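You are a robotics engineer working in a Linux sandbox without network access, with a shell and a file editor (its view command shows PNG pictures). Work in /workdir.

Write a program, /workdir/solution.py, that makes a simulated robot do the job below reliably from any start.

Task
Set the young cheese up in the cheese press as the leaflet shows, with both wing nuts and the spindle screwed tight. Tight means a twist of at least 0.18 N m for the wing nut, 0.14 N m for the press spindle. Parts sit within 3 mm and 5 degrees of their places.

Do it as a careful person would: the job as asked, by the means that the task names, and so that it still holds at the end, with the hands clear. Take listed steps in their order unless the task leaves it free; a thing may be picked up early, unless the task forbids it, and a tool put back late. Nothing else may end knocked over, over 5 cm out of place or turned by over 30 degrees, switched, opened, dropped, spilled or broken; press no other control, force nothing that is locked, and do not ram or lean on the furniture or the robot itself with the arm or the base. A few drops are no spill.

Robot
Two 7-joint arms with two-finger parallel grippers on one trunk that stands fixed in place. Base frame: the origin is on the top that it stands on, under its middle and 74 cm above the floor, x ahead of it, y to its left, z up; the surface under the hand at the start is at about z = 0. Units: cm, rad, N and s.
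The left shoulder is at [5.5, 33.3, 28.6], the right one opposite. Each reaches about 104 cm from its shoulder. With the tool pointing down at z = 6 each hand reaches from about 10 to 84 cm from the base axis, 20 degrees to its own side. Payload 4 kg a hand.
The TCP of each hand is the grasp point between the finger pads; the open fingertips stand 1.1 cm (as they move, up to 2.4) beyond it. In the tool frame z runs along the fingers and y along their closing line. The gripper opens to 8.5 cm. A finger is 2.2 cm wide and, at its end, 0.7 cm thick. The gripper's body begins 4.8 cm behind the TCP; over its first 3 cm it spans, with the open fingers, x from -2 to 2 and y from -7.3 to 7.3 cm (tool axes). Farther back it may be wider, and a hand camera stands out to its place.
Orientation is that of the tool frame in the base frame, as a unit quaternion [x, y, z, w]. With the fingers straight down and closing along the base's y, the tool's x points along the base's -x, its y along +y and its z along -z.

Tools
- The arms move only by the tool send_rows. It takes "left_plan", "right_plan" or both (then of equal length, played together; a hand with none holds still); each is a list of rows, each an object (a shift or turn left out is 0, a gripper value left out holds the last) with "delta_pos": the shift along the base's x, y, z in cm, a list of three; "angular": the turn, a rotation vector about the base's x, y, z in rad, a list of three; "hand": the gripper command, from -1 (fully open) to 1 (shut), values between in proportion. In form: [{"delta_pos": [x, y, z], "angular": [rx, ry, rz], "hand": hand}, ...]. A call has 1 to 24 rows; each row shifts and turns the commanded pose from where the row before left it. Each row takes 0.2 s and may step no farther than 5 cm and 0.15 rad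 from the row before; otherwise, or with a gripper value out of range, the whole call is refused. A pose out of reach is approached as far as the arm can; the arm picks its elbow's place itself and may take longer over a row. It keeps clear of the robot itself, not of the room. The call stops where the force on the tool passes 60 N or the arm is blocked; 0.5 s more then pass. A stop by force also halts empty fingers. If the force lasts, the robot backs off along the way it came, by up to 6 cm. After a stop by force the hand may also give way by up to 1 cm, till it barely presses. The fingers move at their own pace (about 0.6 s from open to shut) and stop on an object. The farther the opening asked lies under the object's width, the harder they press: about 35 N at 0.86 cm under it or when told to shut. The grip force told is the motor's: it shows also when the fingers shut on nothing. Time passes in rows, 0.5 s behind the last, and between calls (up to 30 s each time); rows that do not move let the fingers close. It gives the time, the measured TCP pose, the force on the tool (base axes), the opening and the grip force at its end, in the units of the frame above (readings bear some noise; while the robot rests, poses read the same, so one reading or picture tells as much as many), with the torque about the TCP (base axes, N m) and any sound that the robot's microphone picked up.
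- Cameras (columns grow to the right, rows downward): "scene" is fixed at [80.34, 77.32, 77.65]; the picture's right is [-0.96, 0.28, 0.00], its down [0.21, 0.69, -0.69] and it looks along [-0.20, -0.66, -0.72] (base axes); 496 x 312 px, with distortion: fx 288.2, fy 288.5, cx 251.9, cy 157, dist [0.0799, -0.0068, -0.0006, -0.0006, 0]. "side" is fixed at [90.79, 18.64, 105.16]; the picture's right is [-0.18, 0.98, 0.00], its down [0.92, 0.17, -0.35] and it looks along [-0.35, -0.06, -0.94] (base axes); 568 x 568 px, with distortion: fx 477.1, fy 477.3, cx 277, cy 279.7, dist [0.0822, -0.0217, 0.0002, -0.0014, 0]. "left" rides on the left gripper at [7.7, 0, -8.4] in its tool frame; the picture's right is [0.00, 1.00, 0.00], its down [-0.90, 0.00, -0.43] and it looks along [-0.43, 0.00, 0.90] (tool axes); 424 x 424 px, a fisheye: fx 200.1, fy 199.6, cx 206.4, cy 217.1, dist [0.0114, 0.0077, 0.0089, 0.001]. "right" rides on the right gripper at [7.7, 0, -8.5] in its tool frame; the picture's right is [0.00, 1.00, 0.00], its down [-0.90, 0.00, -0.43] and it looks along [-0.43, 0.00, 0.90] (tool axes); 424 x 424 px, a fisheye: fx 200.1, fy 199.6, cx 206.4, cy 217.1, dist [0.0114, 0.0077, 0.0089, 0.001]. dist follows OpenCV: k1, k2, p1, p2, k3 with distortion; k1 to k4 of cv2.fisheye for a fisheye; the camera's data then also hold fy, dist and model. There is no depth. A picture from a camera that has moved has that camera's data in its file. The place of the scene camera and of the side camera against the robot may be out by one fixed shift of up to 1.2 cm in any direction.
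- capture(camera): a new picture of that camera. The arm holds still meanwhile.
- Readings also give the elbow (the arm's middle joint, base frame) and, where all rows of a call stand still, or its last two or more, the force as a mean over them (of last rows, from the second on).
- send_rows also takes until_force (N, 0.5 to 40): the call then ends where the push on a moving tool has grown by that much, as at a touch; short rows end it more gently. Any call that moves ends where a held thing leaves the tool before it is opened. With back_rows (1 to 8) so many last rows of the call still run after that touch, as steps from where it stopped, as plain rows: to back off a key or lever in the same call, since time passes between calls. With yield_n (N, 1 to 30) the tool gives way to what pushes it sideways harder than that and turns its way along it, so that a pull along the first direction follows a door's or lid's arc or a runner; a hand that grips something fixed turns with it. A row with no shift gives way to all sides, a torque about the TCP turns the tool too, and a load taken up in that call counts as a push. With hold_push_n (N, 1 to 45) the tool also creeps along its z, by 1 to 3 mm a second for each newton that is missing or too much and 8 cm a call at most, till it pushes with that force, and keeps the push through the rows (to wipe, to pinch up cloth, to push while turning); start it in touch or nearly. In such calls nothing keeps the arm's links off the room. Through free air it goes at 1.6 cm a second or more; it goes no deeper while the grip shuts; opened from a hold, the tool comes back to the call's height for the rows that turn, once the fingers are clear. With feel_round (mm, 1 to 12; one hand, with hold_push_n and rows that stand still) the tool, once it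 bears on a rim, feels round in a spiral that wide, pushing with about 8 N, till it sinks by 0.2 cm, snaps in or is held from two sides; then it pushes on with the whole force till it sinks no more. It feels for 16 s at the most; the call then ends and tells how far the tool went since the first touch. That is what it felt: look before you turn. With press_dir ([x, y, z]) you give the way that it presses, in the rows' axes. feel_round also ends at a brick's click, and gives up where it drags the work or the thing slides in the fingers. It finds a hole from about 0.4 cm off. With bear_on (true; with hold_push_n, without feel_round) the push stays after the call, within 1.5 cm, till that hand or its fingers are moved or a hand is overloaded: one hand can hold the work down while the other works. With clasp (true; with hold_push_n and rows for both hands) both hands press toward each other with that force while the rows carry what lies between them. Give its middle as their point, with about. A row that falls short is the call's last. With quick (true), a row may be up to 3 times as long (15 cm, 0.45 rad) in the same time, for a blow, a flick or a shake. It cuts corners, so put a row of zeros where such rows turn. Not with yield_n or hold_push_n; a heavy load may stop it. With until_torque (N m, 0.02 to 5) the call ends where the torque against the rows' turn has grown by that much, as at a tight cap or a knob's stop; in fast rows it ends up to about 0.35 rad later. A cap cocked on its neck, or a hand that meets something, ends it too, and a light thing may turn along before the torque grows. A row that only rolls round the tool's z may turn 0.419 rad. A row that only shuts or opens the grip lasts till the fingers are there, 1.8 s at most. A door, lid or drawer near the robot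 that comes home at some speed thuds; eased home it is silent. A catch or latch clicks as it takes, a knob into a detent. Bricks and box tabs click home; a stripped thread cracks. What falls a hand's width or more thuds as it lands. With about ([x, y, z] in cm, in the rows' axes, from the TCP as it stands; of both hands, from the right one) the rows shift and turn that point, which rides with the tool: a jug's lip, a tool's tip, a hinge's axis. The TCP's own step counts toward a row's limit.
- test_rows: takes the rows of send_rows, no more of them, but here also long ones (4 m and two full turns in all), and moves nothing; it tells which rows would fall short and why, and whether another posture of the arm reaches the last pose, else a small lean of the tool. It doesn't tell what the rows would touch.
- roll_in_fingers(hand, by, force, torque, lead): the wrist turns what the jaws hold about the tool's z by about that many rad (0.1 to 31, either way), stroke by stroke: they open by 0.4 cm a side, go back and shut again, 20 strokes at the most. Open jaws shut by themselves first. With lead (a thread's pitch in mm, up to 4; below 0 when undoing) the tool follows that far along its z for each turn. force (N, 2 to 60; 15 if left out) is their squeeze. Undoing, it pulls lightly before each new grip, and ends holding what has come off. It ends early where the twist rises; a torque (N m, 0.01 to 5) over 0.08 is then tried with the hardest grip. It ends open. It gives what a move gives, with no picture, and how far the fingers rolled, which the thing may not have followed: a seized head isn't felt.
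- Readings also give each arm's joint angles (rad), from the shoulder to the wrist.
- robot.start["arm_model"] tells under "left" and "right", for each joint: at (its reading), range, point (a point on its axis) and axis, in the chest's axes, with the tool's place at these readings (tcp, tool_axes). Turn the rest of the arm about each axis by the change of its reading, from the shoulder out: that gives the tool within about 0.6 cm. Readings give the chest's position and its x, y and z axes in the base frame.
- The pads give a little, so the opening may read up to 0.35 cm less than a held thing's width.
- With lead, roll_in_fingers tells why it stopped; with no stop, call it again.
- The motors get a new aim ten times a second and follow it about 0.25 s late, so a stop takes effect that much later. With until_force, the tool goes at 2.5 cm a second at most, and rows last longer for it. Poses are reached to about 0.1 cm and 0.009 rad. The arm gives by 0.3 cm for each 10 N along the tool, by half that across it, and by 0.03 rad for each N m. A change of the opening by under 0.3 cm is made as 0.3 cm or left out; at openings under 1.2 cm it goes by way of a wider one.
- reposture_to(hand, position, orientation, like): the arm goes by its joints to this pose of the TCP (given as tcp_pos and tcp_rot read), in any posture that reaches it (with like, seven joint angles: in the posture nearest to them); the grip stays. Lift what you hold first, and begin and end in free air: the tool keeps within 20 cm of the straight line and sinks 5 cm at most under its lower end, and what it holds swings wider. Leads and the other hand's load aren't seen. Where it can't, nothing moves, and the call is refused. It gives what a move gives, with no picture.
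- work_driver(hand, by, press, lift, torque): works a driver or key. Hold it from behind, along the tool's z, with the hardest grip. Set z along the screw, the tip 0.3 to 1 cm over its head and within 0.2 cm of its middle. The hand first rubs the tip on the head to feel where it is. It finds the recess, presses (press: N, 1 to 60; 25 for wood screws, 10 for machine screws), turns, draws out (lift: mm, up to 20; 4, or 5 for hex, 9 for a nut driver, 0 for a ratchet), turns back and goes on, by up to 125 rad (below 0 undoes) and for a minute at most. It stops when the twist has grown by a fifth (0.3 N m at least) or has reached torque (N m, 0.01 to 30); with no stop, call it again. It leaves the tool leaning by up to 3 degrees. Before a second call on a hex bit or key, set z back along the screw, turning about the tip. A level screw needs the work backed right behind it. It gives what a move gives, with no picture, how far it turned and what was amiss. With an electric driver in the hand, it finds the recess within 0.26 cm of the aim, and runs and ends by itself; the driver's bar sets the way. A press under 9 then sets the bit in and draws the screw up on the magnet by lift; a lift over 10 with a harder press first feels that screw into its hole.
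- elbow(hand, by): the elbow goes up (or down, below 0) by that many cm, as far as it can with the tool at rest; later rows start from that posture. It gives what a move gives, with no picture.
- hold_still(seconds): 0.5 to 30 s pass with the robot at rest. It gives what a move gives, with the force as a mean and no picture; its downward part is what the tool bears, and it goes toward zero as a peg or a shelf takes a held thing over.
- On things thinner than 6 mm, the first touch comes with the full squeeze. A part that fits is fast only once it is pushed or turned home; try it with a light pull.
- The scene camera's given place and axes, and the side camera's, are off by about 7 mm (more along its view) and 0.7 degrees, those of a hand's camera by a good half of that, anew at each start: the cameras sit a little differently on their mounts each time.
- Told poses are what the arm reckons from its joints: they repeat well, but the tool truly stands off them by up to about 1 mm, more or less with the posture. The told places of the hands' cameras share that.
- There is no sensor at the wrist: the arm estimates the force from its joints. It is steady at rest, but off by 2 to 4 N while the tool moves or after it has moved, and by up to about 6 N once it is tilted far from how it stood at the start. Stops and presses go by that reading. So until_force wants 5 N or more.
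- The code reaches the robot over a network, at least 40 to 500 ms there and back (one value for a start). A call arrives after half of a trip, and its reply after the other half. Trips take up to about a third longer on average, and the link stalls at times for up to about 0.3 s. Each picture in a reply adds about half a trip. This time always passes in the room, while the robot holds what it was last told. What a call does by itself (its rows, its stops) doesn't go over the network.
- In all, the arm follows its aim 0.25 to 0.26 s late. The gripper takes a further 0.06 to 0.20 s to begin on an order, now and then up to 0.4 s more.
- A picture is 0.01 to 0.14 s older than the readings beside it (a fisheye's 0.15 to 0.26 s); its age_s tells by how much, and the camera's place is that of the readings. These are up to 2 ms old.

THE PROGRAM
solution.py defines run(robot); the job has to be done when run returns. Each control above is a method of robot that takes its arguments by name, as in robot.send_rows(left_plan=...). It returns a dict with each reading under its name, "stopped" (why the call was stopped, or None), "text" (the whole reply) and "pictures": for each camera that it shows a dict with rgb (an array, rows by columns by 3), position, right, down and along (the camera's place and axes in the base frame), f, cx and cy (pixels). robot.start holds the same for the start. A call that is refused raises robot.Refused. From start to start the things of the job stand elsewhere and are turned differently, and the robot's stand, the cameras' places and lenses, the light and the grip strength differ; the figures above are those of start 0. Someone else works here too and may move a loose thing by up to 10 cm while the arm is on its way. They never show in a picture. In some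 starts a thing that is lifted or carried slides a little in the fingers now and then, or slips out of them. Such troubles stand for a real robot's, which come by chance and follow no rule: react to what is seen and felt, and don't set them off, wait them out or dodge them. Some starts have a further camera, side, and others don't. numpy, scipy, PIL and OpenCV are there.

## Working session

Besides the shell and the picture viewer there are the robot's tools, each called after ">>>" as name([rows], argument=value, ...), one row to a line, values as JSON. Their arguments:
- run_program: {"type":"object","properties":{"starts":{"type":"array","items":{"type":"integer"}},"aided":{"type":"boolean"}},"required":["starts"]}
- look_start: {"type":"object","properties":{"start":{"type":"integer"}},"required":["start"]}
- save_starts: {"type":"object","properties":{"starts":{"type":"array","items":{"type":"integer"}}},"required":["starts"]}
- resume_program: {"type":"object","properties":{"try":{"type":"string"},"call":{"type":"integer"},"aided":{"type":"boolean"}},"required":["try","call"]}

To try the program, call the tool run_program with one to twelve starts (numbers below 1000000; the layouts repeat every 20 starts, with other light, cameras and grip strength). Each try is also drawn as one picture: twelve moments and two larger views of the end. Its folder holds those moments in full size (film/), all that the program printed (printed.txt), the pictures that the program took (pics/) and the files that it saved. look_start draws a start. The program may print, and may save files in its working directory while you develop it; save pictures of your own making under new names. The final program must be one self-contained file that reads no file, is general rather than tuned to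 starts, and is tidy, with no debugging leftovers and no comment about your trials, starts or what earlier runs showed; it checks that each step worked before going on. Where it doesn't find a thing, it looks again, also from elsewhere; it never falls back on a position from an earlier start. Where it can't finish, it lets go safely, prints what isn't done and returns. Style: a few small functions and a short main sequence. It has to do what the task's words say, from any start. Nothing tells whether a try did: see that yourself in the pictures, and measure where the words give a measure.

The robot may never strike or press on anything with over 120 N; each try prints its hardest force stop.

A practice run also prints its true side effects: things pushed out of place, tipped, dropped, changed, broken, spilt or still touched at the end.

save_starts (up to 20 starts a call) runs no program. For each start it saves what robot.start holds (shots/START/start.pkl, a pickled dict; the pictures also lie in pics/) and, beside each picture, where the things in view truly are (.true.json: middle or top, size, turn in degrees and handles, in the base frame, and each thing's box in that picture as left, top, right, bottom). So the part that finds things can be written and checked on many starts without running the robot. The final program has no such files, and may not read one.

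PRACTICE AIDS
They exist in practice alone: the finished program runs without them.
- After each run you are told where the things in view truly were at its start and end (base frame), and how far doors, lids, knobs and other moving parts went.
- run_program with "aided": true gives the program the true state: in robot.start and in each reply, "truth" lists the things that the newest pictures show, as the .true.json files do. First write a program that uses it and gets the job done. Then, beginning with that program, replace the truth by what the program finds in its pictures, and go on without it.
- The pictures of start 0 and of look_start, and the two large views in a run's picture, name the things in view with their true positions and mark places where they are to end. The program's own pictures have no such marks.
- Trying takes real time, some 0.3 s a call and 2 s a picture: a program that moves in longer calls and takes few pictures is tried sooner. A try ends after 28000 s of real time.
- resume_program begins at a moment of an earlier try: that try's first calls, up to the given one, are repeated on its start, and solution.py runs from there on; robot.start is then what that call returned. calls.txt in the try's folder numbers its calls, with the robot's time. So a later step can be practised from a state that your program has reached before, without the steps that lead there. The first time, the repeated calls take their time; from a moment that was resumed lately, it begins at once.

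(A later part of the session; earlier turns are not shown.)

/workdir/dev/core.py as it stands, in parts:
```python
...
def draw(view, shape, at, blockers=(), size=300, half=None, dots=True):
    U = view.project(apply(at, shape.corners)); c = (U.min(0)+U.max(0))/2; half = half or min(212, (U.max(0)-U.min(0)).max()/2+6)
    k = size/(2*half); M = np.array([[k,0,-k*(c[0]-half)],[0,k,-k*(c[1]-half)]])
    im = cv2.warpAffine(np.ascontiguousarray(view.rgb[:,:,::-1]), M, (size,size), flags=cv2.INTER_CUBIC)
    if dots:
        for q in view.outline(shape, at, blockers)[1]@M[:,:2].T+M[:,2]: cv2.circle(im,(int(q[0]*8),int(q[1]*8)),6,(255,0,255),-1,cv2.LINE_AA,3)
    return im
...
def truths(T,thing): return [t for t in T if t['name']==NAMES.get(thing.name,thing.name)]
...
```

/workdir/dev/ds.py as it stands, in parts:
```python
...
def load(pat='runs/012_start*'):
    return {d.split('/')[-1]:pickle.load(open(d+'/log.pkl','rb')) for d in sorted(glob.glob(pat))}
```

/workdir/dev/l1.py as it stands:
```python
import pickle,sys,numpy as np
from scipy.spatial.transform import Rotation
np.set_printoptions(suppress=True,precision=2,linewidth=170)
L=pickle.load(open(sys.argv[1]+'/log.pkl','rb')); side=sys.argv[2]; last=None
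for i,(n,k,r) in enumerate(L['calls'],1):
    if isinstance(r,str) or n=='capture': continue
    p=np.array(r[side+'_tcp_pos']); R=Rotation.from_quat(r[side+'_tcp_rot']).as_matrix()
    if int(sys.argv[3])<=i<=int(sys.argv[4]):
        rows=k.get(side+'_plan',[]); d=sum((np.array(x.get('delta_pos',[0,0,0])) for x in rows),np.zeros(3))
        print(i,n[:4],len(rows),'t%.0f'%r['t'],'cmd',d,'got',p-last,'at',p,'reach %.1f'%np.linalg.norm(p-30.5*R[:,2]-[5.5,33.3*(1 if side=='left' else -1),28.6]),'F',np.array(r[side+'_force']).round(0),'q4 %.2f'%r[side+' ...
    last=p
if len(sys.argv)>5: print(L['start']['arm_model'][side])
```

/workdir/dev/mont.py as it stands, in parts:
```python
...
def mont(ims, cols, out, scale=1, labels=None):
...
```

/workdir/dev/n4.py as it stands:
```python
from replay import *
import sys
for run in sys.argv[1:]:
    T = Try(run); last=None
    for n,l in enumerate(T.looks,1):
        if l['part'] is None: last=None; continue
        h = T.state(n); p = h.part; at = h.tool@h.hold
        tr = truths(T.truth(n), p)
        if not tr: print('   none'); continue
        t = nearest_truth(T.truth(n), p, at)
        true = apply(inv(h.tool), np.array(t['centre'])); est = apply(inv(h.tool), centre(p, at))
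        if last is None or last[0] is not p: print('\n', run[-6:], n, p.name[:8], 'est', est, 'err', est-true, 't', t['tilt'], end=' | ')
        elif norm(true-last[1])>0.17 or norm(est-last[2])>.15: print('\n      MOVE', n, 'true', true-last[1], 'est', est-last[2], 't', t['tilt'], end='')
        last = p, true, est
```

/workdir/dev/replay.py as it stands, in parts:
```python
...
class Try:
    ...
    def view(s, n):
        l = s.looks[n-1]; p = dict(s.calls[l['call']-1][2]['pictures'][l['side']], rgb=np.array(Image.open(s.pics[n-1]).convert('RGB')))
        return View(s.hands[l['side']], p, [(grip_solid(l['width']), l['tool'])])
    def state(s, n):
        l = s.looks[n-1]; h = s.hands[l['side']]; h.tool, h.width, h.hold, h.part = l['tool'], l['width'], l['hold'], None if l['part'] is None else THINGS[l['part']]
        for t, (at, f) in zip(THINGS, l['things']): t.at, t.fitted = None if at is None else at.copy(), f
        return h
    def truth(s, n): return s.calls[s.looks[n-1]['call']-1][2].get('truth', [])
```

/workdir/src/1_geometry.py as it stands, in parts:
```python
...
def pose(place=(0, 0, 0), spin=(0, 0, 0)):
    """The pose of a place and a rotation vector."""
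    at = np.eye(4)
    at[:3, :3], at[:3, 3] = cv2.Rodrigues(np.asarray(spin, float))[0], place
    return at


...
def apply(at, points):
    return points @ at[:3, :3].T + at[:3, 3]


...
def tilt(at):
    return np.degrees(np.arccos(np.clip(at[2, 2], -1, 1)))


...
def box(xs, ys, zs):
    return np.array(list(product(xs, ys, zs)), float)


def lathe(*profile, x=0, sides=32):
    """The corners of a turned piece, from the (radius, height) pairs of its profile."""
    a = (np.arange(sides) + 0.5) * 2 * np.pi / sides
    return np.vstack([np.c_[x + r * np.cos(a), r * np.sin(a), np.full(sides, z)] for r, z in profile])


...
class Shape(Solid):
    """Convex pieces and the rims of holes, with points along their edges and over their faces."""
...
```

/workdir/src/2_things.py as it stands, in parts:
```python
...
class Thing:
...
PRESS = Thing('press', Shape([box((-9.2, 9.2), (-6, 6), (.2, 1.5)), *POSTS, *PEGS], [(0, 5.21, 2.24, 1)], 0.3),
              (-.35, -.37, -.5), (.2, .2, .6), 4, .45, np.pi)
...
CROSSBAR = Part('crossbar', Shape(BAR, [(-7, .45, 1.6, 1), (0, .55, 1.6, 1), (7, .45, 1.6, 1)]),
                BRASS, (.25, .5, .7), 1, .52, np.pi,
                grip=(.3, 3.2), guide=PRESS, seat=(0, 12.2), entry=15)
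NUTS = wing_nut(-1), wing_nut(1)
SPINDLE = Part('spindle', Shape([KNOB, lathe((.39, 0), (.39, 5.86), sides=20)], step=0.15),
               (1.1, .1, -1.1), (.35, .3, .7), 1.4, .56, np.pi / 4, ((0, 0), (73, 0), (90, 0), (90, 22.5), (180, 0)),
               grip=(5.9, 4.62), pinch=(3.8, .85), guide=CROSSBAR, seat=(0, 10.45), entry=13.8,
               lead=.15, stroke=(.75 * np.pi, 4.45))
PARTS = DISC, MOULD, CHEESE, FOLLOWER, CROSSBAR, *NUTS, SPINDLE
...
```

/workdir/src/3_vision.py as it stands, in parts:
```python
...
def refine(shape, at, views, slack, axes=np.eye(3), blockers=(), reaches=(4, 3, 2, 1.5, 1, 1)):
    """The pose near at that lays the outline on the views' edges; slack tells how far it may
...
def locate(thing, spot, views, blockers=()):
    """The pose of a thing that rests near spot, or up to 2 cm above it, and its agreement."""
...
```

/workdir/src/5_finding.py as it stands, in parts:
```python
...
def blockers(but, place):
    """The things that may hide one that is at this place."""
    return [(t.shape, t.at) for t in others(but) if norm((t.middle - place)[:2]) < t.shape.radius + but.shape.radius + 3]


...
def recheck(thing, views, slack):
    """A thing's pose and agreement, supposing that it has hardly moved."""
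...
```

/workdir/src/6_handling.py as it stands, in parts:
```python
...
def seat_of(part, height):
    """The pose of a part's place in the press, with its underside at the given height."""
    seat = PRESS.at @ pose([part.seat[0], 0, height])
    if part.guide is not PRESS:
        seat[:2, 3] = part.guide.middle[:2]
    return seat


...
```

```bash
cd /workdir && export OMP_NUM_THREADS=1 && python3 dev/n4.py 023_start2 023_start5 023_start8 023_start10 023_start11 023_start15 023_start19 2>&1 | cut -c1-130
```

```text
 start2 24 draining est [ 0.03 -0.06  1.7 ] err [ 0.01 -0.08  0.14] t 2 | 
 start2 34 mould est [-0.06  0.08  2.37] err [ 0.    0.14 -0.35] t 0 | 
      MOVE 35 true [ 0.02  0.04 -0.  ] est [ 0.   -0.06  0.35] t 0
 start2 47 cheese est [ 0.03 -0.01  2.97] err [ 0.04  0.01 -0.08] t 0 | 
 start2 57 follower est [-0.04 -0.02  2.29] err [ 0.    0.02 -0.04] t 0 | 
 start2 67 crossbar est [0.02 0.03 1.94] err [-0.07  0.05  0.04] t 1 | 
 start2 77 wing nut est [ 0.49 -0.03  1.65] err [-0.16 -0.02  0.15] t 63 | 
 start2 80 wing nut est [ 0.04 -0.02  2.15] err [-0.12  0.02  0.07] t 1 | 
 start2 95 wing nut est [-0.03 -0.05  1.83] err [-0.18  0.02  0.  ] t 1 | 
 start2 110 spindle est [-0.12 -0.03  1.57] err [-0.06  0.02  0.02] t 45 | 
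 start2 113 spindle est [0.01 0.12 4.29] err [-0.2   0.04  0.03] t 2 | 
 start5 24 draining est [-0.   -0.06  1.7 ] err [ 0.18 -0.08 -0.07] t 1 | 
 start5 34 mould est [-0.01  0.02  2.45] err [ 0.04 -0.01 -0.15] t 0 | 
      MOVE 35 true [ 0.03  0.04 -0.03] est [ 0.01 -0.04  0.22] t 0
 start5 44 cheese est [-0.01  0.01  3.07] err [ 0.12 -0.   -0.12] t 0 | 
 start5 62 follower est [-1.21  0.03  1.69] err [-0.01 -0.04 -0.13] t 58 | 
 start5 65 follower est [-0.08  0.04  2.38] err [ 0.17  0.06 -0.11] t 0 | 
 start5 75 crossbar est [-0.03  0.06  1.93] err [0.07 0.05 0.01] t 2 | 
 start5 85 wing nut est [-0.03  0.03  1.84] err [ 0.1   0.06 -0.06] t 2 | 
 start5 100 wing nut est [-0.06  0.1   1.77] err [0.04 0.07 0.02] t 1 | 
 start5 115 spindle est [0.11 0.09 1.54] err [-0.    0.13  0.12] t 46 | 
 start5 118 spindle est [ 0.05 -0.1   4.26] err [-0.08 -0.    0.12] t 2 | 
      MOVE 119 true [-0.04 -0.01 -0.01] est [ 0.06  0.13 -0.13] t 0
 start8 24 draining est [ 0.03 -0.03  1.65] err [-0.04  0.1   0.01] t 1 | 
 start8 34 mould est [-0.06 -0.02  2.4 ] err [ 0.06  0.05 -0.  ] t 0 | 
 start8 54 cheese est [ 0.02 -0.07  2.98] err [-0.09 -0.02 -0.09] t 0 | 
 start8 64 follower est [ 0.04 -0.02  2.37] err [-0.04  0.08 -0.07] t 0 | 
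 start8 74 crossbar est [-0.   -0.08  1.87] err [-0.13 -0.05 -0.03] t 1 | 
 start8 84 wing nut est [ 0.01 -0.04  1.82] err [ 0.01 -0.13 -0.03] t 1 | 
 start8 99 wing nut est [-0.01 -0.05  1.72] err [ 0.05 -0.06 -0.07] t 2 | 
 tart10 29 draining est [ 0.03 -0.06  1.63] err [-0.02 -0.14  0.02] t 1 | 
 tart10 39 mould est [0.07 0.03 2.38] err [-0.14  0.07 -0.01] t 0 | 
 tart10 49 cheese est [-0.04 -0.05  3.05] err [-0.12 -0.08  0.03] t 0 | 
 tart10 59 follower est [0.05 0.02 2.33] err [-0.04 -0.05  0.05] t 0 | 
 tart10 69 crossbar est [0.08 0.01 1.85] err [ 0.05 -0.   -0.03] t 1 | 
 tart10 79 wing nut est [ 0.04 -0.03  1.77] err [-0.04 -0.07  0.1 ] t 1 | 
 tart10 94 wing nut est [ 0.1  -0.1   1.87] err [ 0.01 -0.14 -0.03] t 1 | 
 tart10 109 spindle est [-0.16  0.07  1.49] err [-0.    0.07  0.07] t 45 | 
 tart10 112 spindle est [ 0.04 -0.04  4.31] err [ 0.1  -0.14  0.06] t 1 | 
 tart11 24 draining est [-0.03  0.    1.69] err [ 0.02  0.07 -0.02] t 1 | 
 tart11 34 mould est [-0.02  0.02  2.33] err [-0.09  0.04  0.03] t 0 | 
      MOVE 35 true [0.02 0.01 0.05] est [ 0.01 -0.07  0.18] t 0
 tart11 44 cheese est [-0.   -0.    2.98] err [ 0.03  0.06 -0.11] t 0 | 
 tart11 54 follower est [ 0.02 -0.02  2.4 ] err [-0.03  0.06  0.  ] t 0 | 
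 tart11 64 crossbar est [0.01 0.   1.94] err [ 0.06 -0.06  0.07] t 1 | 
      MOVE 65 true [-0.01 -0.06 -0.03] est [-0.01  0.08 -0.22] t 1
 tart11 74 wing nut est [-0.04  0.02  1.72] err [-0.16  0.03  0.05] t 1 | 
      MOVE 75 true [-0.03  0.05  0.04] est [ 0.   -0.12  0.24] t 1
 tart11 89 wing nut est [0.01 0.02 1.69] err [-0.08  0.01  0.06] t 1 | 
      MOVE 90 true [ 0.07 -0.01 -0.01] est [ 0.   -0.08  0.22] t 0
 tart11 104 spindle est [-0.    0.05  1.56] err [0.02 0.09 0.05] t 89 | 
 tart11 107 spindle est [-0.01 -0.03  4.2 ] err [-0.2  -0.13  0.21] t 2 | 
      MOVE 108 true [-0.08 -0.03 -0.07] est [ 0.02  0.16 -0.06] t 1
 tart15 24 draining est [-0.05  0.02  1.6 ] err [-0.06  0.04  0.04] t 1 | 
 tart15 34 mould est [ 0.04 -0.06  2.42] err [ 0.06 -0.04  0.04] t 0 | 
 tart15 44 cheese est [-0.04  0.02  3.  ] err [-0.03  0.04 -0.04] t 1 | 
 tart15 54 follower est [ 0.01 -0.07  2.26] err [-0.05 -0.05 -0.1 ] t 1 | 
 tart15 64 crossbar est [-0.02  0.03  1.94] err [-0.13  0.02 -0.21] t 0 | 
      MOVE 65 true [-0.01 -0.05 -0.06] est [0.   0.04 0.28] t 1
 tart15 78 wing nut est [-0.04  0.13  2.05] err [-0.16  0.21  0.05] t 1 | 
      MOVE 79 true [-0.04  0.08  0.  ] est [ 0.   -0.1   0.12] t 1
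 tart15 93 wing nut est [-0.01  0.01  1.7 ] err [-0.14 -0.02  0.03] t 1 | 
      MOVE 94 true [-0.04 -0.02 -0.02] est [ 0.   -0.09  0.22] t 0
 tart15 108 spindle est [-0.14 -0.01  1.52] err [ 0.57 -0.04 -1.02] t 78 | 
 tart15 116 spindle est [ 0.14 -0.03  1.5 ] err [-0.11  0.01  0.08] t 47 | 
 tart15 119 spindle est [ 0.02 -0.    4.28] err [-0.14  0.02  0.08] t 1 | 
 tart19 24 draining est [ 0.01 -0.01  1.7 ] err [ 0.07 -0.04 -0.09] t 1 | 
 tart19 34 mould est [0.04 0.   2.39] err [ 0.06  0.03 -0.15] t 0 | 
 tart19 44 cheese est [ 0.01 -0.02  3.01] err [ 0.08 -0.03 -0.17] t 0 | 
 tart19 54 follower est [ 0.02 -0.04  2.35] err [ 0.05  0.04 -0.21] t 0 | 
 tart19 64 crossbar est [0.   0.08 1.88] err [-0.05  0.04 -0.02] t 1 | 
 tart19 74 wing nut est [-0.    0.07  1.83] err [ 0.11  0.02 -0.1 ] t 2 | 
 tart19 89 wing nut est [-0.03  0.03  1.81] err [ 0.03  0.03 -0.  ] t 3 | 
      MOVE 90 true [-0.01 -0.03  0.1 ] est [-0.11  0.08  0.17] t 3
 tart19 104 spindle est [ 0.05 -0.01  1.55] err [-0.07 -0.04 -0.04] t 45 | 
 tart19 107 spindle est [-0.08 -0.06  4.23] err [ 0.02 -0.1   0.05] t 0 | 
      MOVE 108 true [ 0.02 -0.01  0.02] est [ 0.02  0.11 -0.19] t 0
```

```bash
cd /workdir && export OMP_NUM_THREADS=1 && cat > dev/l2.py <<'E'
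import pickle,sys,numpy as np
np.set_printoptions(suppress=True,precision=2,linewidth=170)
L=pickle.load(open(sys.argv[1]+'/log.pkl','rb')); side=sys.argv[2]
for i,(n,k,r) in enumerate(L['calls'],1):
    if isinstance(r,str) or n=='capture': continue
    if int(sys.argv[3])<=i<=int(sys.argv[4]):
        rows=k.get(side+'_plan',[])
        if n=='send_rows' and not rows: continue
        print(i,n[:4],len(rows),'t%.1f'%r['t'],np.array(r[side+'_tcp_pos']),'F',np.array(r[side+'_force']).round(0),'w',r[side+'_grip_width'],'ff',r[side+'_finger_force'],'tq',r[side+'_wrist_torque'][2],[round((1-x['hand'])*4.25,2) for x in rows if 'hand' in x],(r['stopped'] or '')[10:60])
E
python3 dev/l2.py runs/023_start8 right 187 189; python3 dev/l2.py runs/023_start8 right 214 216; python3 dev/l2.py runs/023_start8 right 238 252; cat runs/023_start8/printed.txt | tail -30 | cut -c1-200; for s in 2 5 10 11 15 19; do grep "closed" runs/023_start$s/dev.txt | sed 's/.*closed//' | tr '\n' ' '; echo; done; grep -n STOP runs/023_start5/dev.txt runs/023_start10/dev.txt | cut -c1-150
```

```text
187 send 2 t348.2 [ 52.97 -20.3    6.11] F [1. 3. 1.] w 4.74 ff 3.9 tq -0.15 [4.55] 
188 send 6 t349.9 [ 53.01 -20.23   9.11] F [-1.  1. -1.] w 4.74 ff 3.9 tq -0.31 [] 
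189 send 6 t351.5 [ 53.05 -20.26  21.83] F [-0.  3. -1.] w 4.51 ff 0.1 tq -0.09 []  row 6 (right hand): the held thing left the tool;
214 send 2 t396.4 [ 52.13 -21.39   6.14] F [0. 2. 0.] w 4.67 ff 3.9 tq -0.09 [4.55] 
215 send 6 t398.3 [ 52.12 -21.44   9.05] F [ 0.  1. -2.] w 4.51 ff 0.1 tq -0.19 []  row 6 (right hand): the held thing left the tool;
238 send 9 t443.3 [ 52.34 -20.77   6.05] F [ 2. -0. -0.] w 6.24 ff 0.1 tq -0.01 [] 
239 hold 0 t444.4 [ 52.35 -20.76   6.07] F [2. 0. 0.] w 6.24 ff 0.1 tq -0.01 [] 
241 send 2 t445.6 [ 52.35 -20.77   6.07] F [ 1. -0.  1.] w 4.74 ff 4.6 tq -0.03 [4.55] 
242 send 6 t447.4 [ 52.37 -20.76   9.09] F [ 1.  2. -1.] w 4.74 ff 4.4 tq -0.46 [] 
243 send 6 t449.3 [ 52.34 -20.73  21.65] F [-1.  1. -3.] w 4.74 ff 4.3 tq -0.21 [] 
244 send 10 t451.8 [49.87 -3.25 21.59] F [ 0. -0. -1.] w 4.74 ff 4.6 tq -0.21 [] 
245 hold 0 t452.9 [49.86 -3.21 21.67] F [ 1.  0. -1.] w 4.74 ff 4.7 tq -0.18 [] 
247 send 6 t454.8 [49.86 -3.22 15.47] F [2. 2. 1.] w 4.67 ff 3.9 tq -0.19 [] 
248 hold 0 t455.8 [49.87 -3.21 15.52] F [2. 1. 1.] w 4.67 ff 4.0 tq -0.19 [] 
250 send 4 t457.3 [49.87 -3.13 13.64] F [ 1.  1. -0.] w 4.67 ff 3.7 tq -0.09 [] 
251 send 3 t458.4 [49.91 -3.09 14.42] F [ 0.  2. -2.] w 4.67 ff 3.9 tq -0.17 [] 
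252 send 2 t459.4 [49.91 -3.15 13.74] F [ 0.  1. -2.] w 4.67 ff 3.9 tq -0.14 [] 
Trying the cheese again: the cheese slipped out of the fingers
Trying the cheese again: the cheese slipped out of the fingers
Trying the spindle again: the hand met something on its way to the spindle
Trying the spindle again: the hand met something on its way to the spindle
Trying the spindle again: the hand met something on its way to the spindle
Trying the spindle again: the hand met something on its way to the spindle
Trying the spindle again: the hand met something on its way to the spindle
Trying the spindle again: the hand met something on its way to the spindle
Trying the spindle again: the hand met something on its way to the spindle
Trying the spindle again: the hand met something on its way to the spindle
Trying the spindle again: the hand met something on its way to the spindle
Gave up: the spindle could not be fitted. Not done: spindle
calls 801 shots 144 real 2031 cpu 46 mem 290
 draining disc 5.8  mould 5.8  cheese 4.68  follower 2.39  crossbar 3.2  wing nut 4.0  wing nut 1.8  wing nut 1.8  spindle 0.92  spindle 4.68 
 draining disc 5.76  mould 5.81  cheese 4.68  follower 2.4  follower 4.92  follower 2.4  crossbar 3.24  wing nut 1.8  wing nut 1.8  spindle 0.91  spindle 4.63 
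 draining disc 5.81  draining disc 5.71  mould 5.71  cheese 4.72  follower 2.41  crossbar 3.2  wing nut 1.82  wing nut 1.82  spindle 0.92  spindle 4.59 
 draining disc 5.78  mould 5.78  cheese 4.72  follower 2.41  crossbar 3.2  wing nut 1.82  wing nut 1.82  spindle 0.96  spindle 4.65 
 draining disc 5.77  mould 5.7  cheese 4.74  follower 2.37  crossbar 3.18  wing nut 1.81  wing nut 1.81  spindle 0.93  spindle 0.93  spindle 4.62 
 draining disc 5.8  mould 5.75  cheese 4.77  follower 2.39  crossbar 3.19  wing nut 1.81  wing nut 1.81  spindle 0.92  spindle 4.6 
runs/023_start5/dev.txt:88:STOP 235 stopped in row 7 (right hand): the held thing left the tool; the commanded pose is now the measured one
runs/023_start5/dev.txt:137:STOP 361 stopped in row 2 (left hand): it sank and bears again, or is held from two sides; the commanded pose is now th
runs/023_start10/dev.txt:32:STOP 89 stopped in row 6 (right hand): the held thing left the tool; the commanded pose is now the measured one
runs/023_start10/dev.txt:181:    twist 0.37STOP 439 stopped in row 1 (left hand): the held thing left the tool; the commanded pose is now the measured
runs/023_start10/dev.txt:228:    twist 0.05    twist 0.24    twist 0.35STOP 593 stopped in row 1 (left hand): the held thing left the tool; the comman
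runs/023_start10/dev.txt:229:    twist 0.27STOP 594 stopped in row 1 (left hand): the held thing left the tool; the commanded pose is now the measured
```

```bash
cd /workdir && export OMP_NUM_THREADS=1 && sed -n 120,136p runs/023_start15/dev.txt | cut -c1-150; echo ...; sed -n 222,240p runs/023_start15/dev.txt | cut -c1-150; python3 dev/l1.py runs/023_start7 right 108 150 | cut -c1-150 | grep -v hold
```

```text
  recheck press [-0.07  0.03  0.  ] 0.1 0.84
settle [-0.02 -0.    0.05] [ 0.03 -0.18 -0.01]
lowered crossbar False 0.03
[297/66][300/67][303/68]  recheck press [-0.02  0.06  0.  ] 0.1 0.81
  recheck crossbar [-0.06 -0.05 -0.13] 1.3 0.65
in place? crossbar [-0.08  0.03 -0.13] 1.3
[307/69][310/70][313/71]  guess wing nut [44.68  8.42 -0.08] 2 0.59
in place? wing nut [ 21.11   0.75 -13.88] 1.5
in place? wing nut [ 21.11   0.75 -13.88] 1.5
roomiest wing nut 1.81 [44.52  8.61  2.75 -0.11 -0.09  0.   -0.29]
[319/72]  recheck wing nut [ 0.01 -0.01 -0.01] 0.9 0.62
  last view 0.72
Trying the wing nut again: the hand met something on its way to the wing nut
[331/73][334/74][337/75]  guess wing nut [44.67  8.34 -0.08] 3 0.6
in place? wing nut [ 21.08   0.74 -13.88] 2.7
in place? wing nut [ 21.08   0.74 -13.88] 2.7
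roomiest wing nut 0.83 [44.76  8.44  2.77 -0.04  0.03  0.   -0.28]
...
roomiest spindle 4.75 [52.76 22.16  4.53  0.   -0.    0.    1.43]
[555/106]  recheck spindle [-0.04  0.01 -0.  ] 90.0 0.72
  last view 0.58
[558/107]  recheck spindle [-0.02  0.    0.  ] 89.9 0.7
  last view 0.5
closed spindle 0.93
[564/108][571/109]  held [-0.   -0.08 -0.2 ] [-0.53 -1.31  3.17] 0.08
  slid [-0.16 -0.01  2.12] [-4.06 32.66  1.71] 0.6
  recheck spindle [ 0.16 -0.01  0.01] 78.0 0.64
[575/110]  recheck spindle [-0.01  0.34  0.17] 81.3 0.54
  last view 0.64
STOP 576 stopped in row 2 (right hand): the held thing left the tool; the commanded pose is now the measured one
Trying the spindle again: stopped in row 2 (right hand): the held thing left the tool; the commanded pose is now the measured one
[589/111][592/112][595/113]  guess spindle [52.52 29.51  1.08] 73 0.69
in place? spindle [ 30.32  -4.92 -13.63] 72.6
in place? spindle [ 30.32  -4.92 -13.63] 72.6
roomiest spindle 3.23 [52.46 26.34  3.66 -0.3   0.01  0.   -1.44]
[601/114]  recheck spindle [ 0.02 -0.01 -0.01] 72.6 0.71
  last view 0.75
109 send 22 t243 cmd [-0.02 -0.09 -0.13] got [-0.01 -0.09 -0.15] at [45.51  1.6  17.58] reach 56.5 F [ 1. -2. -0.] q4 1.42 
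112 send 22 t249 cmd [ 0.   -0.01  0.03] got [-0.01 -0.02  0.01] at [45.49  1.59 17.59] reach 56.5 F [-0. -1. -2.] q4 1.41 
115 send 2 t252 cmd [0. 0. 0.] got [ 0.    0.   -0.01] at [45.49  1.59 17.6 ] reach 56.5 F [-0. -1. -2.] q4 1.41 
116 send 15 t255 cmd [-12.82 -37.75   0.01] got [-12.83 -37.75   0.01] at [ 32.66 -36.16  17.61] reach 33.7 F [ 1. -1.  0.] q4 2.23 
117 send 4 t257 cmd [ 0.01 -0.   -6.51] got [ 0.01  0.05 -6.57] at [ 32.67 -36.11  11.04] reach 30.3 F [ 0.  0. -0.] q4 2.34 
120 send 22 t263 cmd [-0.01 -0.05  0.05] got [ 0.07 -0.04  0.03] at [ 32.75 -36.15  11.1 ] reach 30.4 F [ 1. -2. -0.] q4 2.35 
123 send 22 t270 cmd [-0.08 -0.01  0.01] got [-0.14  0.    0.01] at [ 32.61 -36.15  11.1 ] reach 30.1 F [ 2. -1.  0.] q4 2.37 
126 send 2 t273 cmd [0. 0. 0.] got [-0.01  0.01 -0.01] at [ 32.62 -36.15  11.1 ] reach 30.2 F [ 2. -1.  0.] q4 2.37 
127 send 2 t274 cmd [0.   0.   0.84] got [ 0.03 -0.02  0.8 ] at [ 32.65 -36.17  11.9 ] reach 30.5 F [ 1.  1. -1.] q4 2.36 
128 send 24 t280 cmd [-1.49  0.11  0.04] got [-1.48  0.13  0.06] at [ 31.17 -36.04  11.96] reach 23.7 F [ 1.  1. -0.] q4 2.53 
129 send 4 t281 cmd [-0.01 -0.02 -1.34] got [ 0.09  0.   -0.34] at [ 31.26 -36.04  11.62] reach 23.7 F [0. 0. 0.] q4 2.53 
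130 send 0 t282 cmd [0. 0. 0.] got [0.01 0.   0.02] at [ 31.27 -36.04  11.64] reach 23.7 F [ 0.  0. -0.] q4 2.53 
131 send 0 t284 cmd [0. 0. 0.] got [0. 0. 0.] at [ 31.27 -36.04  11.64] reach 23.7 F [ 0.  0. -0.] q4 2.53 
132 send 2 t286 cmd [0. 0. 0.] got [-0.01  0.   -0.01] at [ 31.26 -36.04  11.63] reach 23.7 F [ 0.  0. -0.] q4 2.53 
133 send 7 t288 cmd [-1.2   0.03  5.88] got [-1.26  0.    5.84] at [ 30.   -36.04  17.47] reach 26.4 F [ 1.  0. -0.] q4 2.44 
134 send 0 t289 cmd [0. 0. 0.] got [ 0.    0.   -0.01] at [ 30.   -36.04  17.46] reach 26.5 F [1. 0. 0.] q4 2.44 
135 send 2 t290 cmd [0. 0. 0.] got [0. 0. 0.] at [ 30.   -36.04  17.46] reach 26.5 F [1. 0. 0.] q4 2.44 
136 send 24 t295 cmd [ 2.63 -0.02 -6.02] got [ 2.68 -0.02 -5.97] at [ 32.68 -36.06  11.49] reach 30.3 F [ 0. -0. -1.] q4 2.33 
137 send 1 t296 cmd [0. 0. 0.] got [-0.01  0.    0.  ] at [ 32.67 -36.06  11.49] reach 30.2 F [ 0. -0. -1.] q4 2.33 
138 send 2 t297 cmd [-0.04 -0.   -0.39] got [-0.08  0.05 -0.43] at [ 32.59 -36.01  11.06] reach 30.3 F [ 2.  0. -1.] q4 2.33 
141 send 22 t304 cmd [ 0.03 -0.05  0.04] got [ 0.04 -0.06 -0.03] at [ 32.64 -36.07  11.04] reach 30.3 F [ 1. -1. -0.] q4 2.32 
144 send 22 t310 cmd [-0.02  0.02  0.07] got [-0.03  0.06  0.08] at [ 32.62 -36.02  11.13] reach 30.3 F [ 1. -1. -0.] q4 2.32 
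147 send 2 t314 cmd [0. 0. 0.] got [0. 0. 0.] at [ 32.63 -36.03  11.14] reach 30.3 F [ 1. -1. -0.] q4 2.32 
148 send 2 t315 cmd [0.   0.   0.69] got [-0.02  0.    0.61] at [ 32.61 -36.03  11.75] reach 30.6 F [ 1. -2. -1.] q4 2.31 
149 send 24 t320 cmd [-1.45 -0.04  0.08] got [-1.4   0.    0.02] at [ 31.21 -36.03  11.77] reach 23.7 F [1. 0. 0.] q4 2.53 
150 send 3 t321 cmd [-0.05 -0.04 -1.16] got [ 0.14 -0.05 -0.39] at [ 31.35 -36.08  11.38] reach 23.8 F [ 0.  0. -0.] q4 2.53 
```

```bash
cd /workdir && export OMP_NUM_THREADS=1 && python3 dev/l2.py runs/023_start15 right 565 586;  python3 dev/l2.py runs/023_start15 left 559 586; cat > dev/o2.py <<'E'
from replay import *
T = Try('023_start15')
ims=[]
for n in (108,109,110):
    T.state(n); v=T.view(n)
    ims.append(draw(v, SPINDLE.shape, SPINDLE.at, size=400, half=130, dots=False))
for n in (70,72,74):
    T.state(n); v=T.view(n)
    ims.append(draw(v, NUTS[0].shape, NUTS[0].at, size=400, half=100, dots=False))
mont(ims,3,'tmp/o1.png')
print(T.calls[575][2]['text'][:1500])
E
python3 dev/o2.py
```

```text
565 send 2 t1168.5 [ 45.99 -39.95  30.05] F [-1. -3.  0.] w 8.51 ff 0.1 tq -0.08 [8.5] 
566 send 2 t1169.5 [ 45.98 -39.96  31.54] F [-0. -2.  0.] w 8.51 ff 0.1 tq 0.02 [] 
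567 send 24 t1175.0 [50.3  -1.4  31.58] F [-0. -2.  1.] w 8.51 ff 0.0 tq -0.07 [] 
568 send 14 t1178.4 [52.05 13.84 31.58] F [-1. -2.  1.] w 8.51 ff 0.0 tq -0.21 [] 
569 send 7 t1180.9 [52.04 16.56 28.68] F [-2. -3. -0.] w 8.51 ff 0.0 tq -0.28 [] 
570 hold 0 t1181.9 [52.04 16.55 28.71] F [-2. -3. -0.] w 8.51 ff 0.0 tq -0.28 [] 
572 send 2 t1183.5 [52.04 16.55 28.7 ] F [-2. -3. -0.] w 6.03 ff 0.0 tq -0.28 [6.02] 
573 send 12 t1187.3 [52.15 18.25 22.05] F [-2. -7.  0.] w 6.29 ff 2.3 tq -0.61 [] 
574 hold 0 t1188.4 [52.15 18.26 22.03] F [-2. -7.  0.] w 6.29 ff 2.2 tq -0.59 [] 
576 send 2 t1190.0 [52.35 17.78 21.96] F [-1. -6.  1.] w 0.0 ff 24.1 tq -0.26 [0.0]  row 2 (right hand): the held thing left the tool;
577 send 2 t1191.1 [52.37 17.77 21.89] F [-1. -7.  1.] w 0.96 ff 0.1 tq -0.47 [1.0] 
578 send 8 t1193.3 [52.06 12.13 23.11] F [-2. -2.  1.] w 1.0 ff 0.1 tq -0.49 [] 
583 send 24 t1212.7 [ 48.21 -20.57  27.46] F [-2. -1.  1.] w 1.0 ff 0.1 tq -0.13 [] 
584 send 18 t1216.8 [ 45.97 -40.02  30.04] F [-0. -1.  0.] w 1.0 ff 0.1 tq 0.03 [] 
559 send 2 t1159.9 [52.76 22.21  4.55] F [-2.  1.  1.] w 0.93 ff 29.9 tq 0.18 [0.0] 
560 send 6 t1161.7 [52.81 22.14  7.54] F [-0.  2. -0.] w 0.93 ff 29.6 tq 0.17 [] 
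561 send 4 t1163.0 [52.76 22.19 13.95] F [-2.  1.  0.] w 0.93 ff 29.2 tq 0.21 [] 
562 send 14 t1166.4 [51.98 25.01 22.51] F [-1. -1. -1.] w 0.93 ff 29.7 tq 0.25 [] 
563 hold 0 t1167.5 [51.98 25.   22.49] F [-1. -1. -1.] w 0.93 ff 29.8 tq 0.26 [] 
570 hold 0 t1181.9 [51.98 25.   22.49] F [-1. -0. -2.] w 0.93 ff 29.9 tq 0.26 [] 
574 hold 0 t1188.4 [52.01 25.3  22.55] F [-0.  5. -0.] w 0.93 ff 29.7 tq 0.23 [] 
579 send 24 t1198.7 [52.14 25.82 15.45] F [-0.  0.  1.] w 0.93 ff 29.9 tq 0.33 [] 
580 send 24 t1204.0 [52.16 25.89  5.78] F [-2. -0.  0.] w 0.93 ff 30.0 tq 0.29 []  row 24 (left hand): the force on the tool changed
581 send 2 t1205.2 [52.16 25.89  5.78] F [-1. -1.  1.] w 1.96 ff 0.0 tq 0.31 [1.93] 
582 send 8 t1207.3 [52.11 30.04 10.1 ] F [-1. -1.  0.] w 1.96 ff 0.1 tq 0.5 [] 
585 send 2 t1218.2 [52.12 30.05 10.11] F [-1. -1.  0.] w 8.51 ff 0.1 tq 0.49 [8.5] 
586 send 2 t1219.2 [52.11 30.05 11.58] F [ 0. -2.  1.] w 8.51 ff 0.1 tq 0.2 [] 
t: 1190.0
left_tcp_pos: [52.19, 26.05, 22.54]
left_tcp_rot: [0.65, 0.662, -0.261, 0.268]
left_force: [-1.6, 2.1, -1.0]
left_mean force: [-0.06, 8.07, 0.23]
left_wrist_torque: [0.34, -0.15, 0.47]
left_grip_width: 0.93
left_finger_force: 30.0
left_joint angles: [0.295, 0.761, 1.021, 1.669, -1.159, 1.756, -0.6]
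left_elbow: [34.41, 25.3, 58.7]
right_tcp_pos: [52.35, 17.78, 21.96]
right_tcp_rot: [0.778, 0.046, 0.059, -0.624]
right_force: [-1.1, -5.6, 1.0]
right_mean force: [-2.83, -11.0, 0.28]
right_wrist_torque: [0.17, 0.17, -0.26]
right_grip_width: 0.0
right_finger_force: 24.1
right_joint angles: [-0.164, 1.269, -1.126, 1.658, -1.216, 0.288, 1.134]
right_elbow: [45.33, -40.39, 41.7]
right joints allow a turn about the tool's z of: [4.189, -4.189]
chest position: [0.01, 0.01, 28.57]
chest axes: [[1.0, 0.0, 0.0], [0.0, 1.0, 0.0], [0.0, 0.0, 1.0]]
stopped in row 2 (right hand): the held thing left the tool; the commanded pose is now the measured one
```

View /workdir/tmp/o1.png

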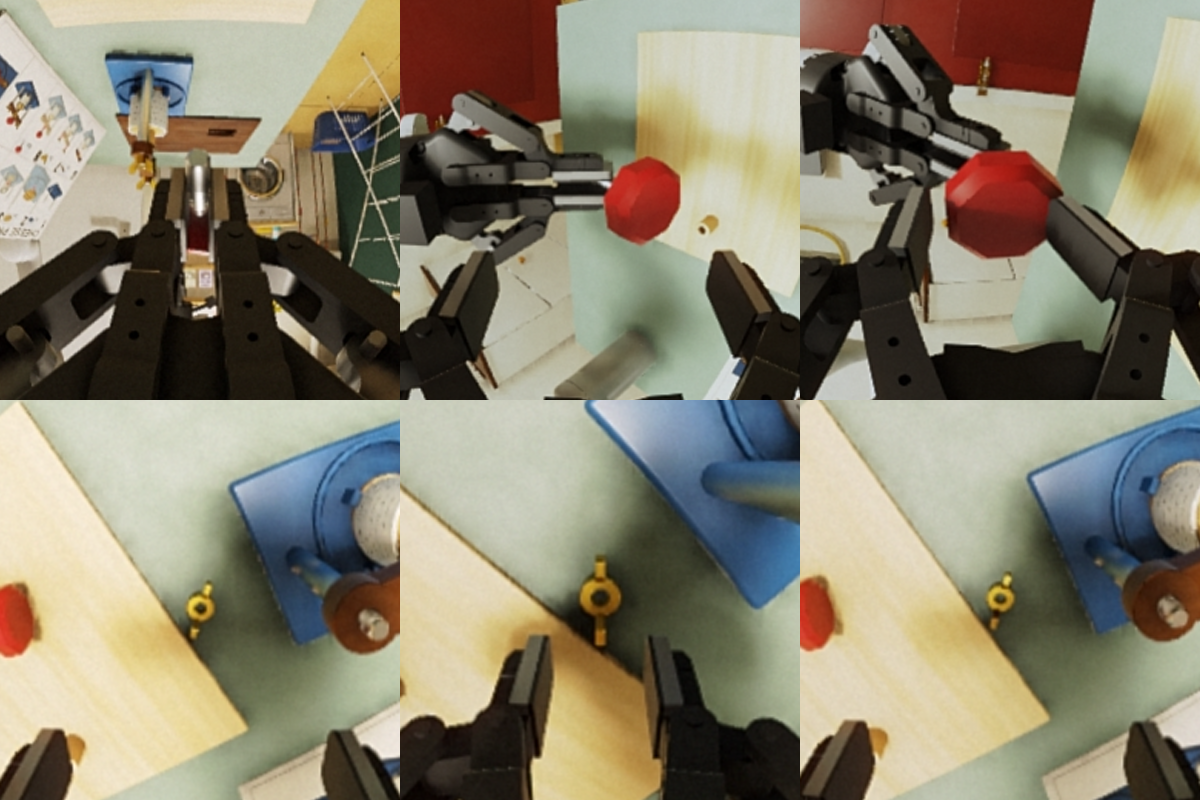

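```bash
cd /workdir && export OMP_NUM_THREADS=1
cat > dev/o3.py <<'E'
from replay import *
import sys
res={}
for run in ['023_start%d'%s for s in (2,5,8,10,11,15,16,19)]:
    T = Try(run); first=None
    for n,l in enumerate(T.looks,1):
        if l['part'] is None: first=None; continue
        h = T.state(n); p = h.part
        if norm((h.tool[:3,3]-PRESS.at[:3,3])[:2])>9: continue
        v=T.view(n); tr=truths(T.truth(n),PRESS)
        if not tr: continue
        tr=tr[0]; yaw=np.radians(tr['yaw']); A=pose(np.r_[tr['centre'][:2],0], yaw*Z)
        if A[:3,0]@PRESS.at[:3,0]<0: A=A@pose(spin=np.pi*Z)
        q=np.array([p.seat[0],0,p.entry]); want=apply(A,q)
        hid=blockers(PRESS,PRESS.middle); row_=[]
        for t in (0,.001,.002,.004,.01):
            at=refine(PRESS.shape,PRESS.at,[v],(.5,.5,0,t,t,.05),blockers=hid)
            row_.append((apply(at,q)-want)[:2])
        res.setdefault(p.name,[]).append(row_)
        if np.abs(row_).max()>.28: print(run,n,p.name,norm(row_,axis=1),round(tilt(at),1))
for k,r in res.items():
    e=norm(np.array(r),axis=2); print(k,len(e),'rms',np.sqrt((e**2).mean(0)).round(3),'max',e.max(0))
E
python3 dev/o3.py; for s in 2 5 10; do python3 - <<E
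import pickle,numpy as np
L=pickle.load(open('runs/023_start$s/log.pkl','rb'))
C=[c for c in L['calls'] if c[0]=='send_rows']
out=[]
for a,b in zip(C,C[1:]):
    for s in ('left','right'):
        r=b[1].get(s+'_plan')
        if r and len(r)==6 and abs(sum(x.get('delta_pos',[0,0,0])[2] for x in r)-3)<.01 and a[2][s+'_finger_force']>2: out.append(round(b[2][s+'_force'][2]-a[2][s+'_force'][2],1))
print(out)
E
done
```

```text
023_start2 96 wing nut [0.25 0.25 0.26 0.27 0.35] 0.8
023_start16 79 wing nut [0.23 0.25 0.27 0.29 0.3 ] 0.3
023_start16 123 spindle [0.16 0.17 0.17 0.19 0.53] 1.8
023_start16 124 spindle [0.18 0.18 0.18 0.11 0.51] 2.1
023_start16 135 spindle [0.75 0.8  0.73 0.81 0.73] 0.5
023_start16 141 spindle [0.3  0.31 0.31 0.3  0.43] 1.3
023_start16 147 spindle [0.62 0.62 0.61 0.62 0.61] 0.1
023_start16 153 spindle [0.77 0.78 0.77 0.74 0.69] 1.3
draining disc 16 rms [0.11 0.11 0.11 0.11 0.11] max [0.16 0.16 0.16 0.16 0.16]
mould 16 rms [0.12 0.12 0.12 0.12 0.12] max [0.18 0.18 0.18 0.19 0.19]
cheese 16 rms [0.11 0.11 0.11 0.1  0.1 ] max [0.17 0.16 0.16 0.16 0.16]
follower 16 rms [0.11 0.11 0.11 0.1  0.1 ] max [0.18 0.17 0.17 0.17 0.16]
crossbar 16 rms [0.12 0.12 0.12 0.12 0.13] max [0.2  0.2  0.19 0.19 0.18]
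wing nut 32 rms [0.16 0.16 0.16 0.17 0.18] max [0.25 0.25 0.27 0.29 0.35]
spindle 18 rms [0.32 0.33 0.32 0.32 0.36] max [0.77 0.8  0.77 0.81 0.73]
[-0.6, -2.6, -1.8, 0.8, -3.7, 0.4, -2.8, -2.5]
[-3.0, -0.8, -1.8, -1.2, -1.4, -1.3, -1.3, -0.7, 0.0]
[-2.6, -2.9, -2.7, -4.4, -2.3, -3.3, -0.8, -5.2, -1.6]
```

```bash
cd /workdir && export OMP_NUM_THREADS=1 && cp -r src tmp/src_023 && cat > dev/o4.py <<'E'
from replay import *
import sys
HOLDER = Thing('holder', Shape([lathe((.95, .8), (.95, 3.8))], [(0, .5, 3.8, 1)], .12), (0,0,0),(1,1,1),1,.6)
ims=[];labs=[]
for run in ['023_start%d'%s for s in (2,5,8,10,11,15,16,19)]+['021_start3','021_start4']:
    try: T = Try(run)
    except Exception as e: print(run,e); continue
    done=set()
    for n in range(19,len(T.looks)-3):
        L=T.looks[n-1:n+3]
        if all(l['width']>8.3 and l['part'] is None for l in L[:3]) and L[3]['width']<8 and norm((L[0]['tool']-L[2]['tool'])[:3,3])<1:
            T.state(n+3); p=min(PARTS,key=lambda p:norm((p.middle-L[3]['tool'][:3,3])) if p.at is not None else 99)
            if p in done or p not in (*NUTS,SPINDLE,CROSSBAR): continue
            done.add(p); views=[T.view(k) for k in range(n,n+3)]; t0=time.time()
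            at, fit = max((locate(HOLDER, p.middle * [1, 1, 0] + shift, views, [(p.shape, p.at)]) for shift in box((-3, 3), (-3, 3), [0])), key=lambda f: f[1])
            print(run,n,p.name,(at[:3,3]-p.middle)[:2],round(fit,2),'%.2fs'%(time.time()-t0))
            if fit>.4: ims.append(draw(views[1],HOLDER.shape,at,size=200,half=40)); labs.append('%s %.2f'%(run[-2:],fit))
mont(ims,6,'tmp/o1.png',labels=labs)
E
python3 dev/o4.py
```

```text
023_start2 62 crossbar [0.21 0.01] 0.24 0.07s
023_start2 72 wing nut [ 0.2  -0.36] 0.25 0.07s
023_start2 90 wing nut [-0.19 -0.15] 0.17 0.07s
023_start2 105 spindle [-1.19 -5.98] 0.61 0.06s
023_start5 70 crossbar [0.09 0.44] 0.25 0.07s
023_start5 80 wing nut [-6.11 -4.96] 0.31 0.07s
023_start5 95 wing nut [-1.37 -0.94] 0.11 0.07s
023_start5 110 spindle [-2.71 -2.85] 0.65 0.06s
023_start8 69 crossbar [0.15 0.16] 0.23 0.07s
023_start8 79 wing nut [-4.98  4.11] 0.26 0.07s
023_start8 94 wing nut [ 0.52 -0.18] 0.16 0.07s
023_start8 109 spindle [-2.56 -2.08] 0.68 0.06s
023_start10 64 crossbar [ 0.24 -0.12] 0.23 0.07s
023_start10 74 wing nut [-0.08  0.54] 0.21 0.07s
023_start10 89 wing nut [ 0.06 -0.47] 0.32 0.07s
023_start10 104 spindle [ 1.05 -0.63] 0.17 0.06s
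023_start11 59 crossbar [ 0.32 -0.13] 0.17 0.07s
023_start11 69 wing nut [-0.04  0.05] 0.18 0.07s
023_start11 84 wing nut [-2.72 -6.43] 0.25 0.07s
023_start11 99 spindle [2.06 0.59] 0.28 0.07s
023_start15 59 crossbar [-0.67  6.17] 0.23 0.07s
023_start15 69 wing nut [-4.7  -5.58] 0.22 0.07s
023_start15 88 wing nut [-0.25  0.32] 0.12 0.07s
023_start15 103 spindle [ 0.75 -0.99] 0.18 0.06s
023_start16 64 crossbar [0.05 0.26] 0.3 0.07s
023_start16 74 wing nut [-0.08  0.56] 0.24 0.07s
023_start16 100 wing nut [ 5.02 -4.59] 0.25 0.07s
023_start16 115 spindle [1.02 0.89] 0.19 0.06s
023_start19 59 crossbar [0.13 0.06] 0.23 0.07s
023_start19 69 wing nut [0.04 0.07] 0.23 0.07s
023_start19 84 wing nut [-1.16  6.26] 0.66 0.08s
023_start19 99 spindle [-5.05 -1.5 ] 0.63 0.07s
021_start3 63 crossbar [0.2  0.23] 0.24 0.07s
021_start3 74 wing nut [0.19 0.55] 0.16 0.08s
021_start4 68 crossbar [-0.4  -0.07] 0.27 0.07s
021_start4 79 wing nut [1.04 0.74] 0.16 0.07s
021_start4 98 wing nut [-2.83 -0.21] 0.14 0.07s
```

View /workdir/tmp/o1.png

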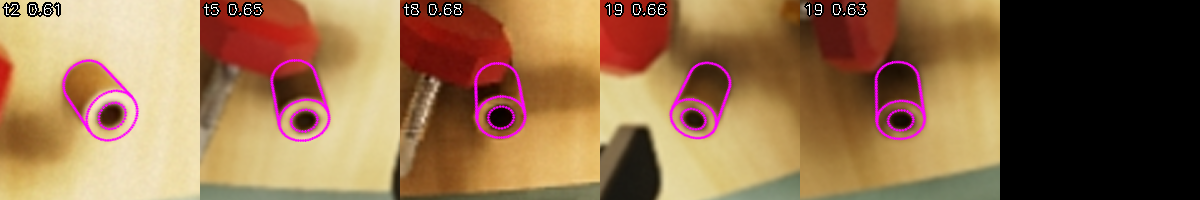

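```bash
cd /workdir && export OMP_NUM_THREADS=1 && cat > dev/o5.py <<'E'
from replay import *
import sys
core.dev=lambda *a,**k:None
out={}
for run in ['023_start%d'%s for s in (2,5,8,10,11,15,19)]:
    T = Try(run)
    for n in range(19,len(T.looks)-3):
        L=T.looks[n-1:n+3]
        if all(l['width']>8.3 and l['part'] is None for l in L[:3]) and norm((L[0]['tool']-L[2]['tool'])[:3,3])<1 and norm((L[0]['tool']-L[1]['tool'])[:3,3])<1:
            T.state(n+3)
            if norm((L[0]['tool'][:2,3]-PRESS.at[:2,3]))>2: continue
            k=sum(p.fitted for p in PARTS)
            if k==0 or k>5: continue
            views=[T.view(j) for j in range(n,n+3)]
            for tag,p in (('there',PARTS[k-1]),('empty',PARTS[k])):
                if p is CROSSBAR or p in NUTS: continue
                keep=p.at; p.at=seat_of(p,p.seat[1]); hid=blockers(p,p.middle)
                at,fit=recheck(p,views,(.3,.3,.3,.1,.1,.3)); dz=at[2,3]-p.seat[1]
                a2,f2=locate(p,seat_of(p,p.seat[1]-1.2)[:3,3],views,hid)
                out.setdefault((p.name,tag),[]).append((fit/p.sure,dz,f2/p.sure,a2[2,3]-p.seat[1])); p.at=keep
for k,v in out.items(): print(k); print(np.array(v).T)
E
python3 dev/o5.py
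```

```text
('draining disc', 'there')
[[1.11 1.13 1.13 1.12 1.14 1.11 1.13]
 [0.07 0.13 0.1  0.01 0.1  0.05 0.14]
 [1.13 1.14 1.13 1.12 1.13 1.11 1.13]
 [0.07 0.13 0.09 0.01 0.1  0.04 0.15]]
('mould', 'empty')
[[ 0.58  0.56  0.52  0.51  0.63  0.59  0.6 ]
 [-0.82 -0.75 -0.52 -0.71 -0.76 -0.77 -0.77]
 [ 0.61  0.58  0.54  0.57  0.54  0.63  0.56]
 [-1.08 -0.83 -0.57 -0.89 -1.44 -0.96 -0.71]]
('mould', 'there')
[[ 1.25  1.28  1.27  1.23  1.26  1.26  1.3 ]
 [-0.01  0.04  0.05 -0.01 -0.    0.03  0.13]
 [ 1.25  1.28  1.28  1.23  1.27  1.25  1.3 ]
 [ 0.    0.04  0.05 -0.01 -0.01  0.03  0.13]]
('cheese', 'empty')
[[ 0.88  0.94  0.87  0.85  0.92  0.87  0.96]
 [ 0.26 -0.18  0.2   0.15 -0.25  0.16 -0.41]
 [ 0.75  0.79  0.82  0.93  0.91  0.82  0.85]
 [ 1.18 -0.42  1.79 -0.3  -0.2  -0.33 -0.62]]
('cheese', 'there')
[[ 1.16  1.16  1.16  1.15  1.15  1.17  1.17]
 [-0.01  0.06  0.02 -0.08 -0.07  0.01  0.09]
 [ 1.13  1.14  1.12  1.11  1.12  1.12  1.13]
 [-0.    0.11  0.06  0.11  0.03  0.06  0.15]]
('follower', 'empty')
[[0.71 0.8  0.67 0.72 0.76 0.78 0.72]
 [0.1  0.06 0.22 0.11 0.16 0.07 0.36]
 [1.13 1.25 1.15 1.21 1.24 1.24 1.26]
 [2.13 2.13 2.14 2.1  2.12 2.08 2.19]]
('follower', 'there')
[[ 1.    1.06  1.02  0.97  1.01  1.02  1.  ]
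 [-0.03  0.02  0.06 -0.05  0.06  0.03  0.1 ]
 [ 0.98  1.04  0.93  1.02  1.02  1.    1.02]
 [ 0.04  0.3   0.06 -0.03  0.08  0.15  0.12]]
```

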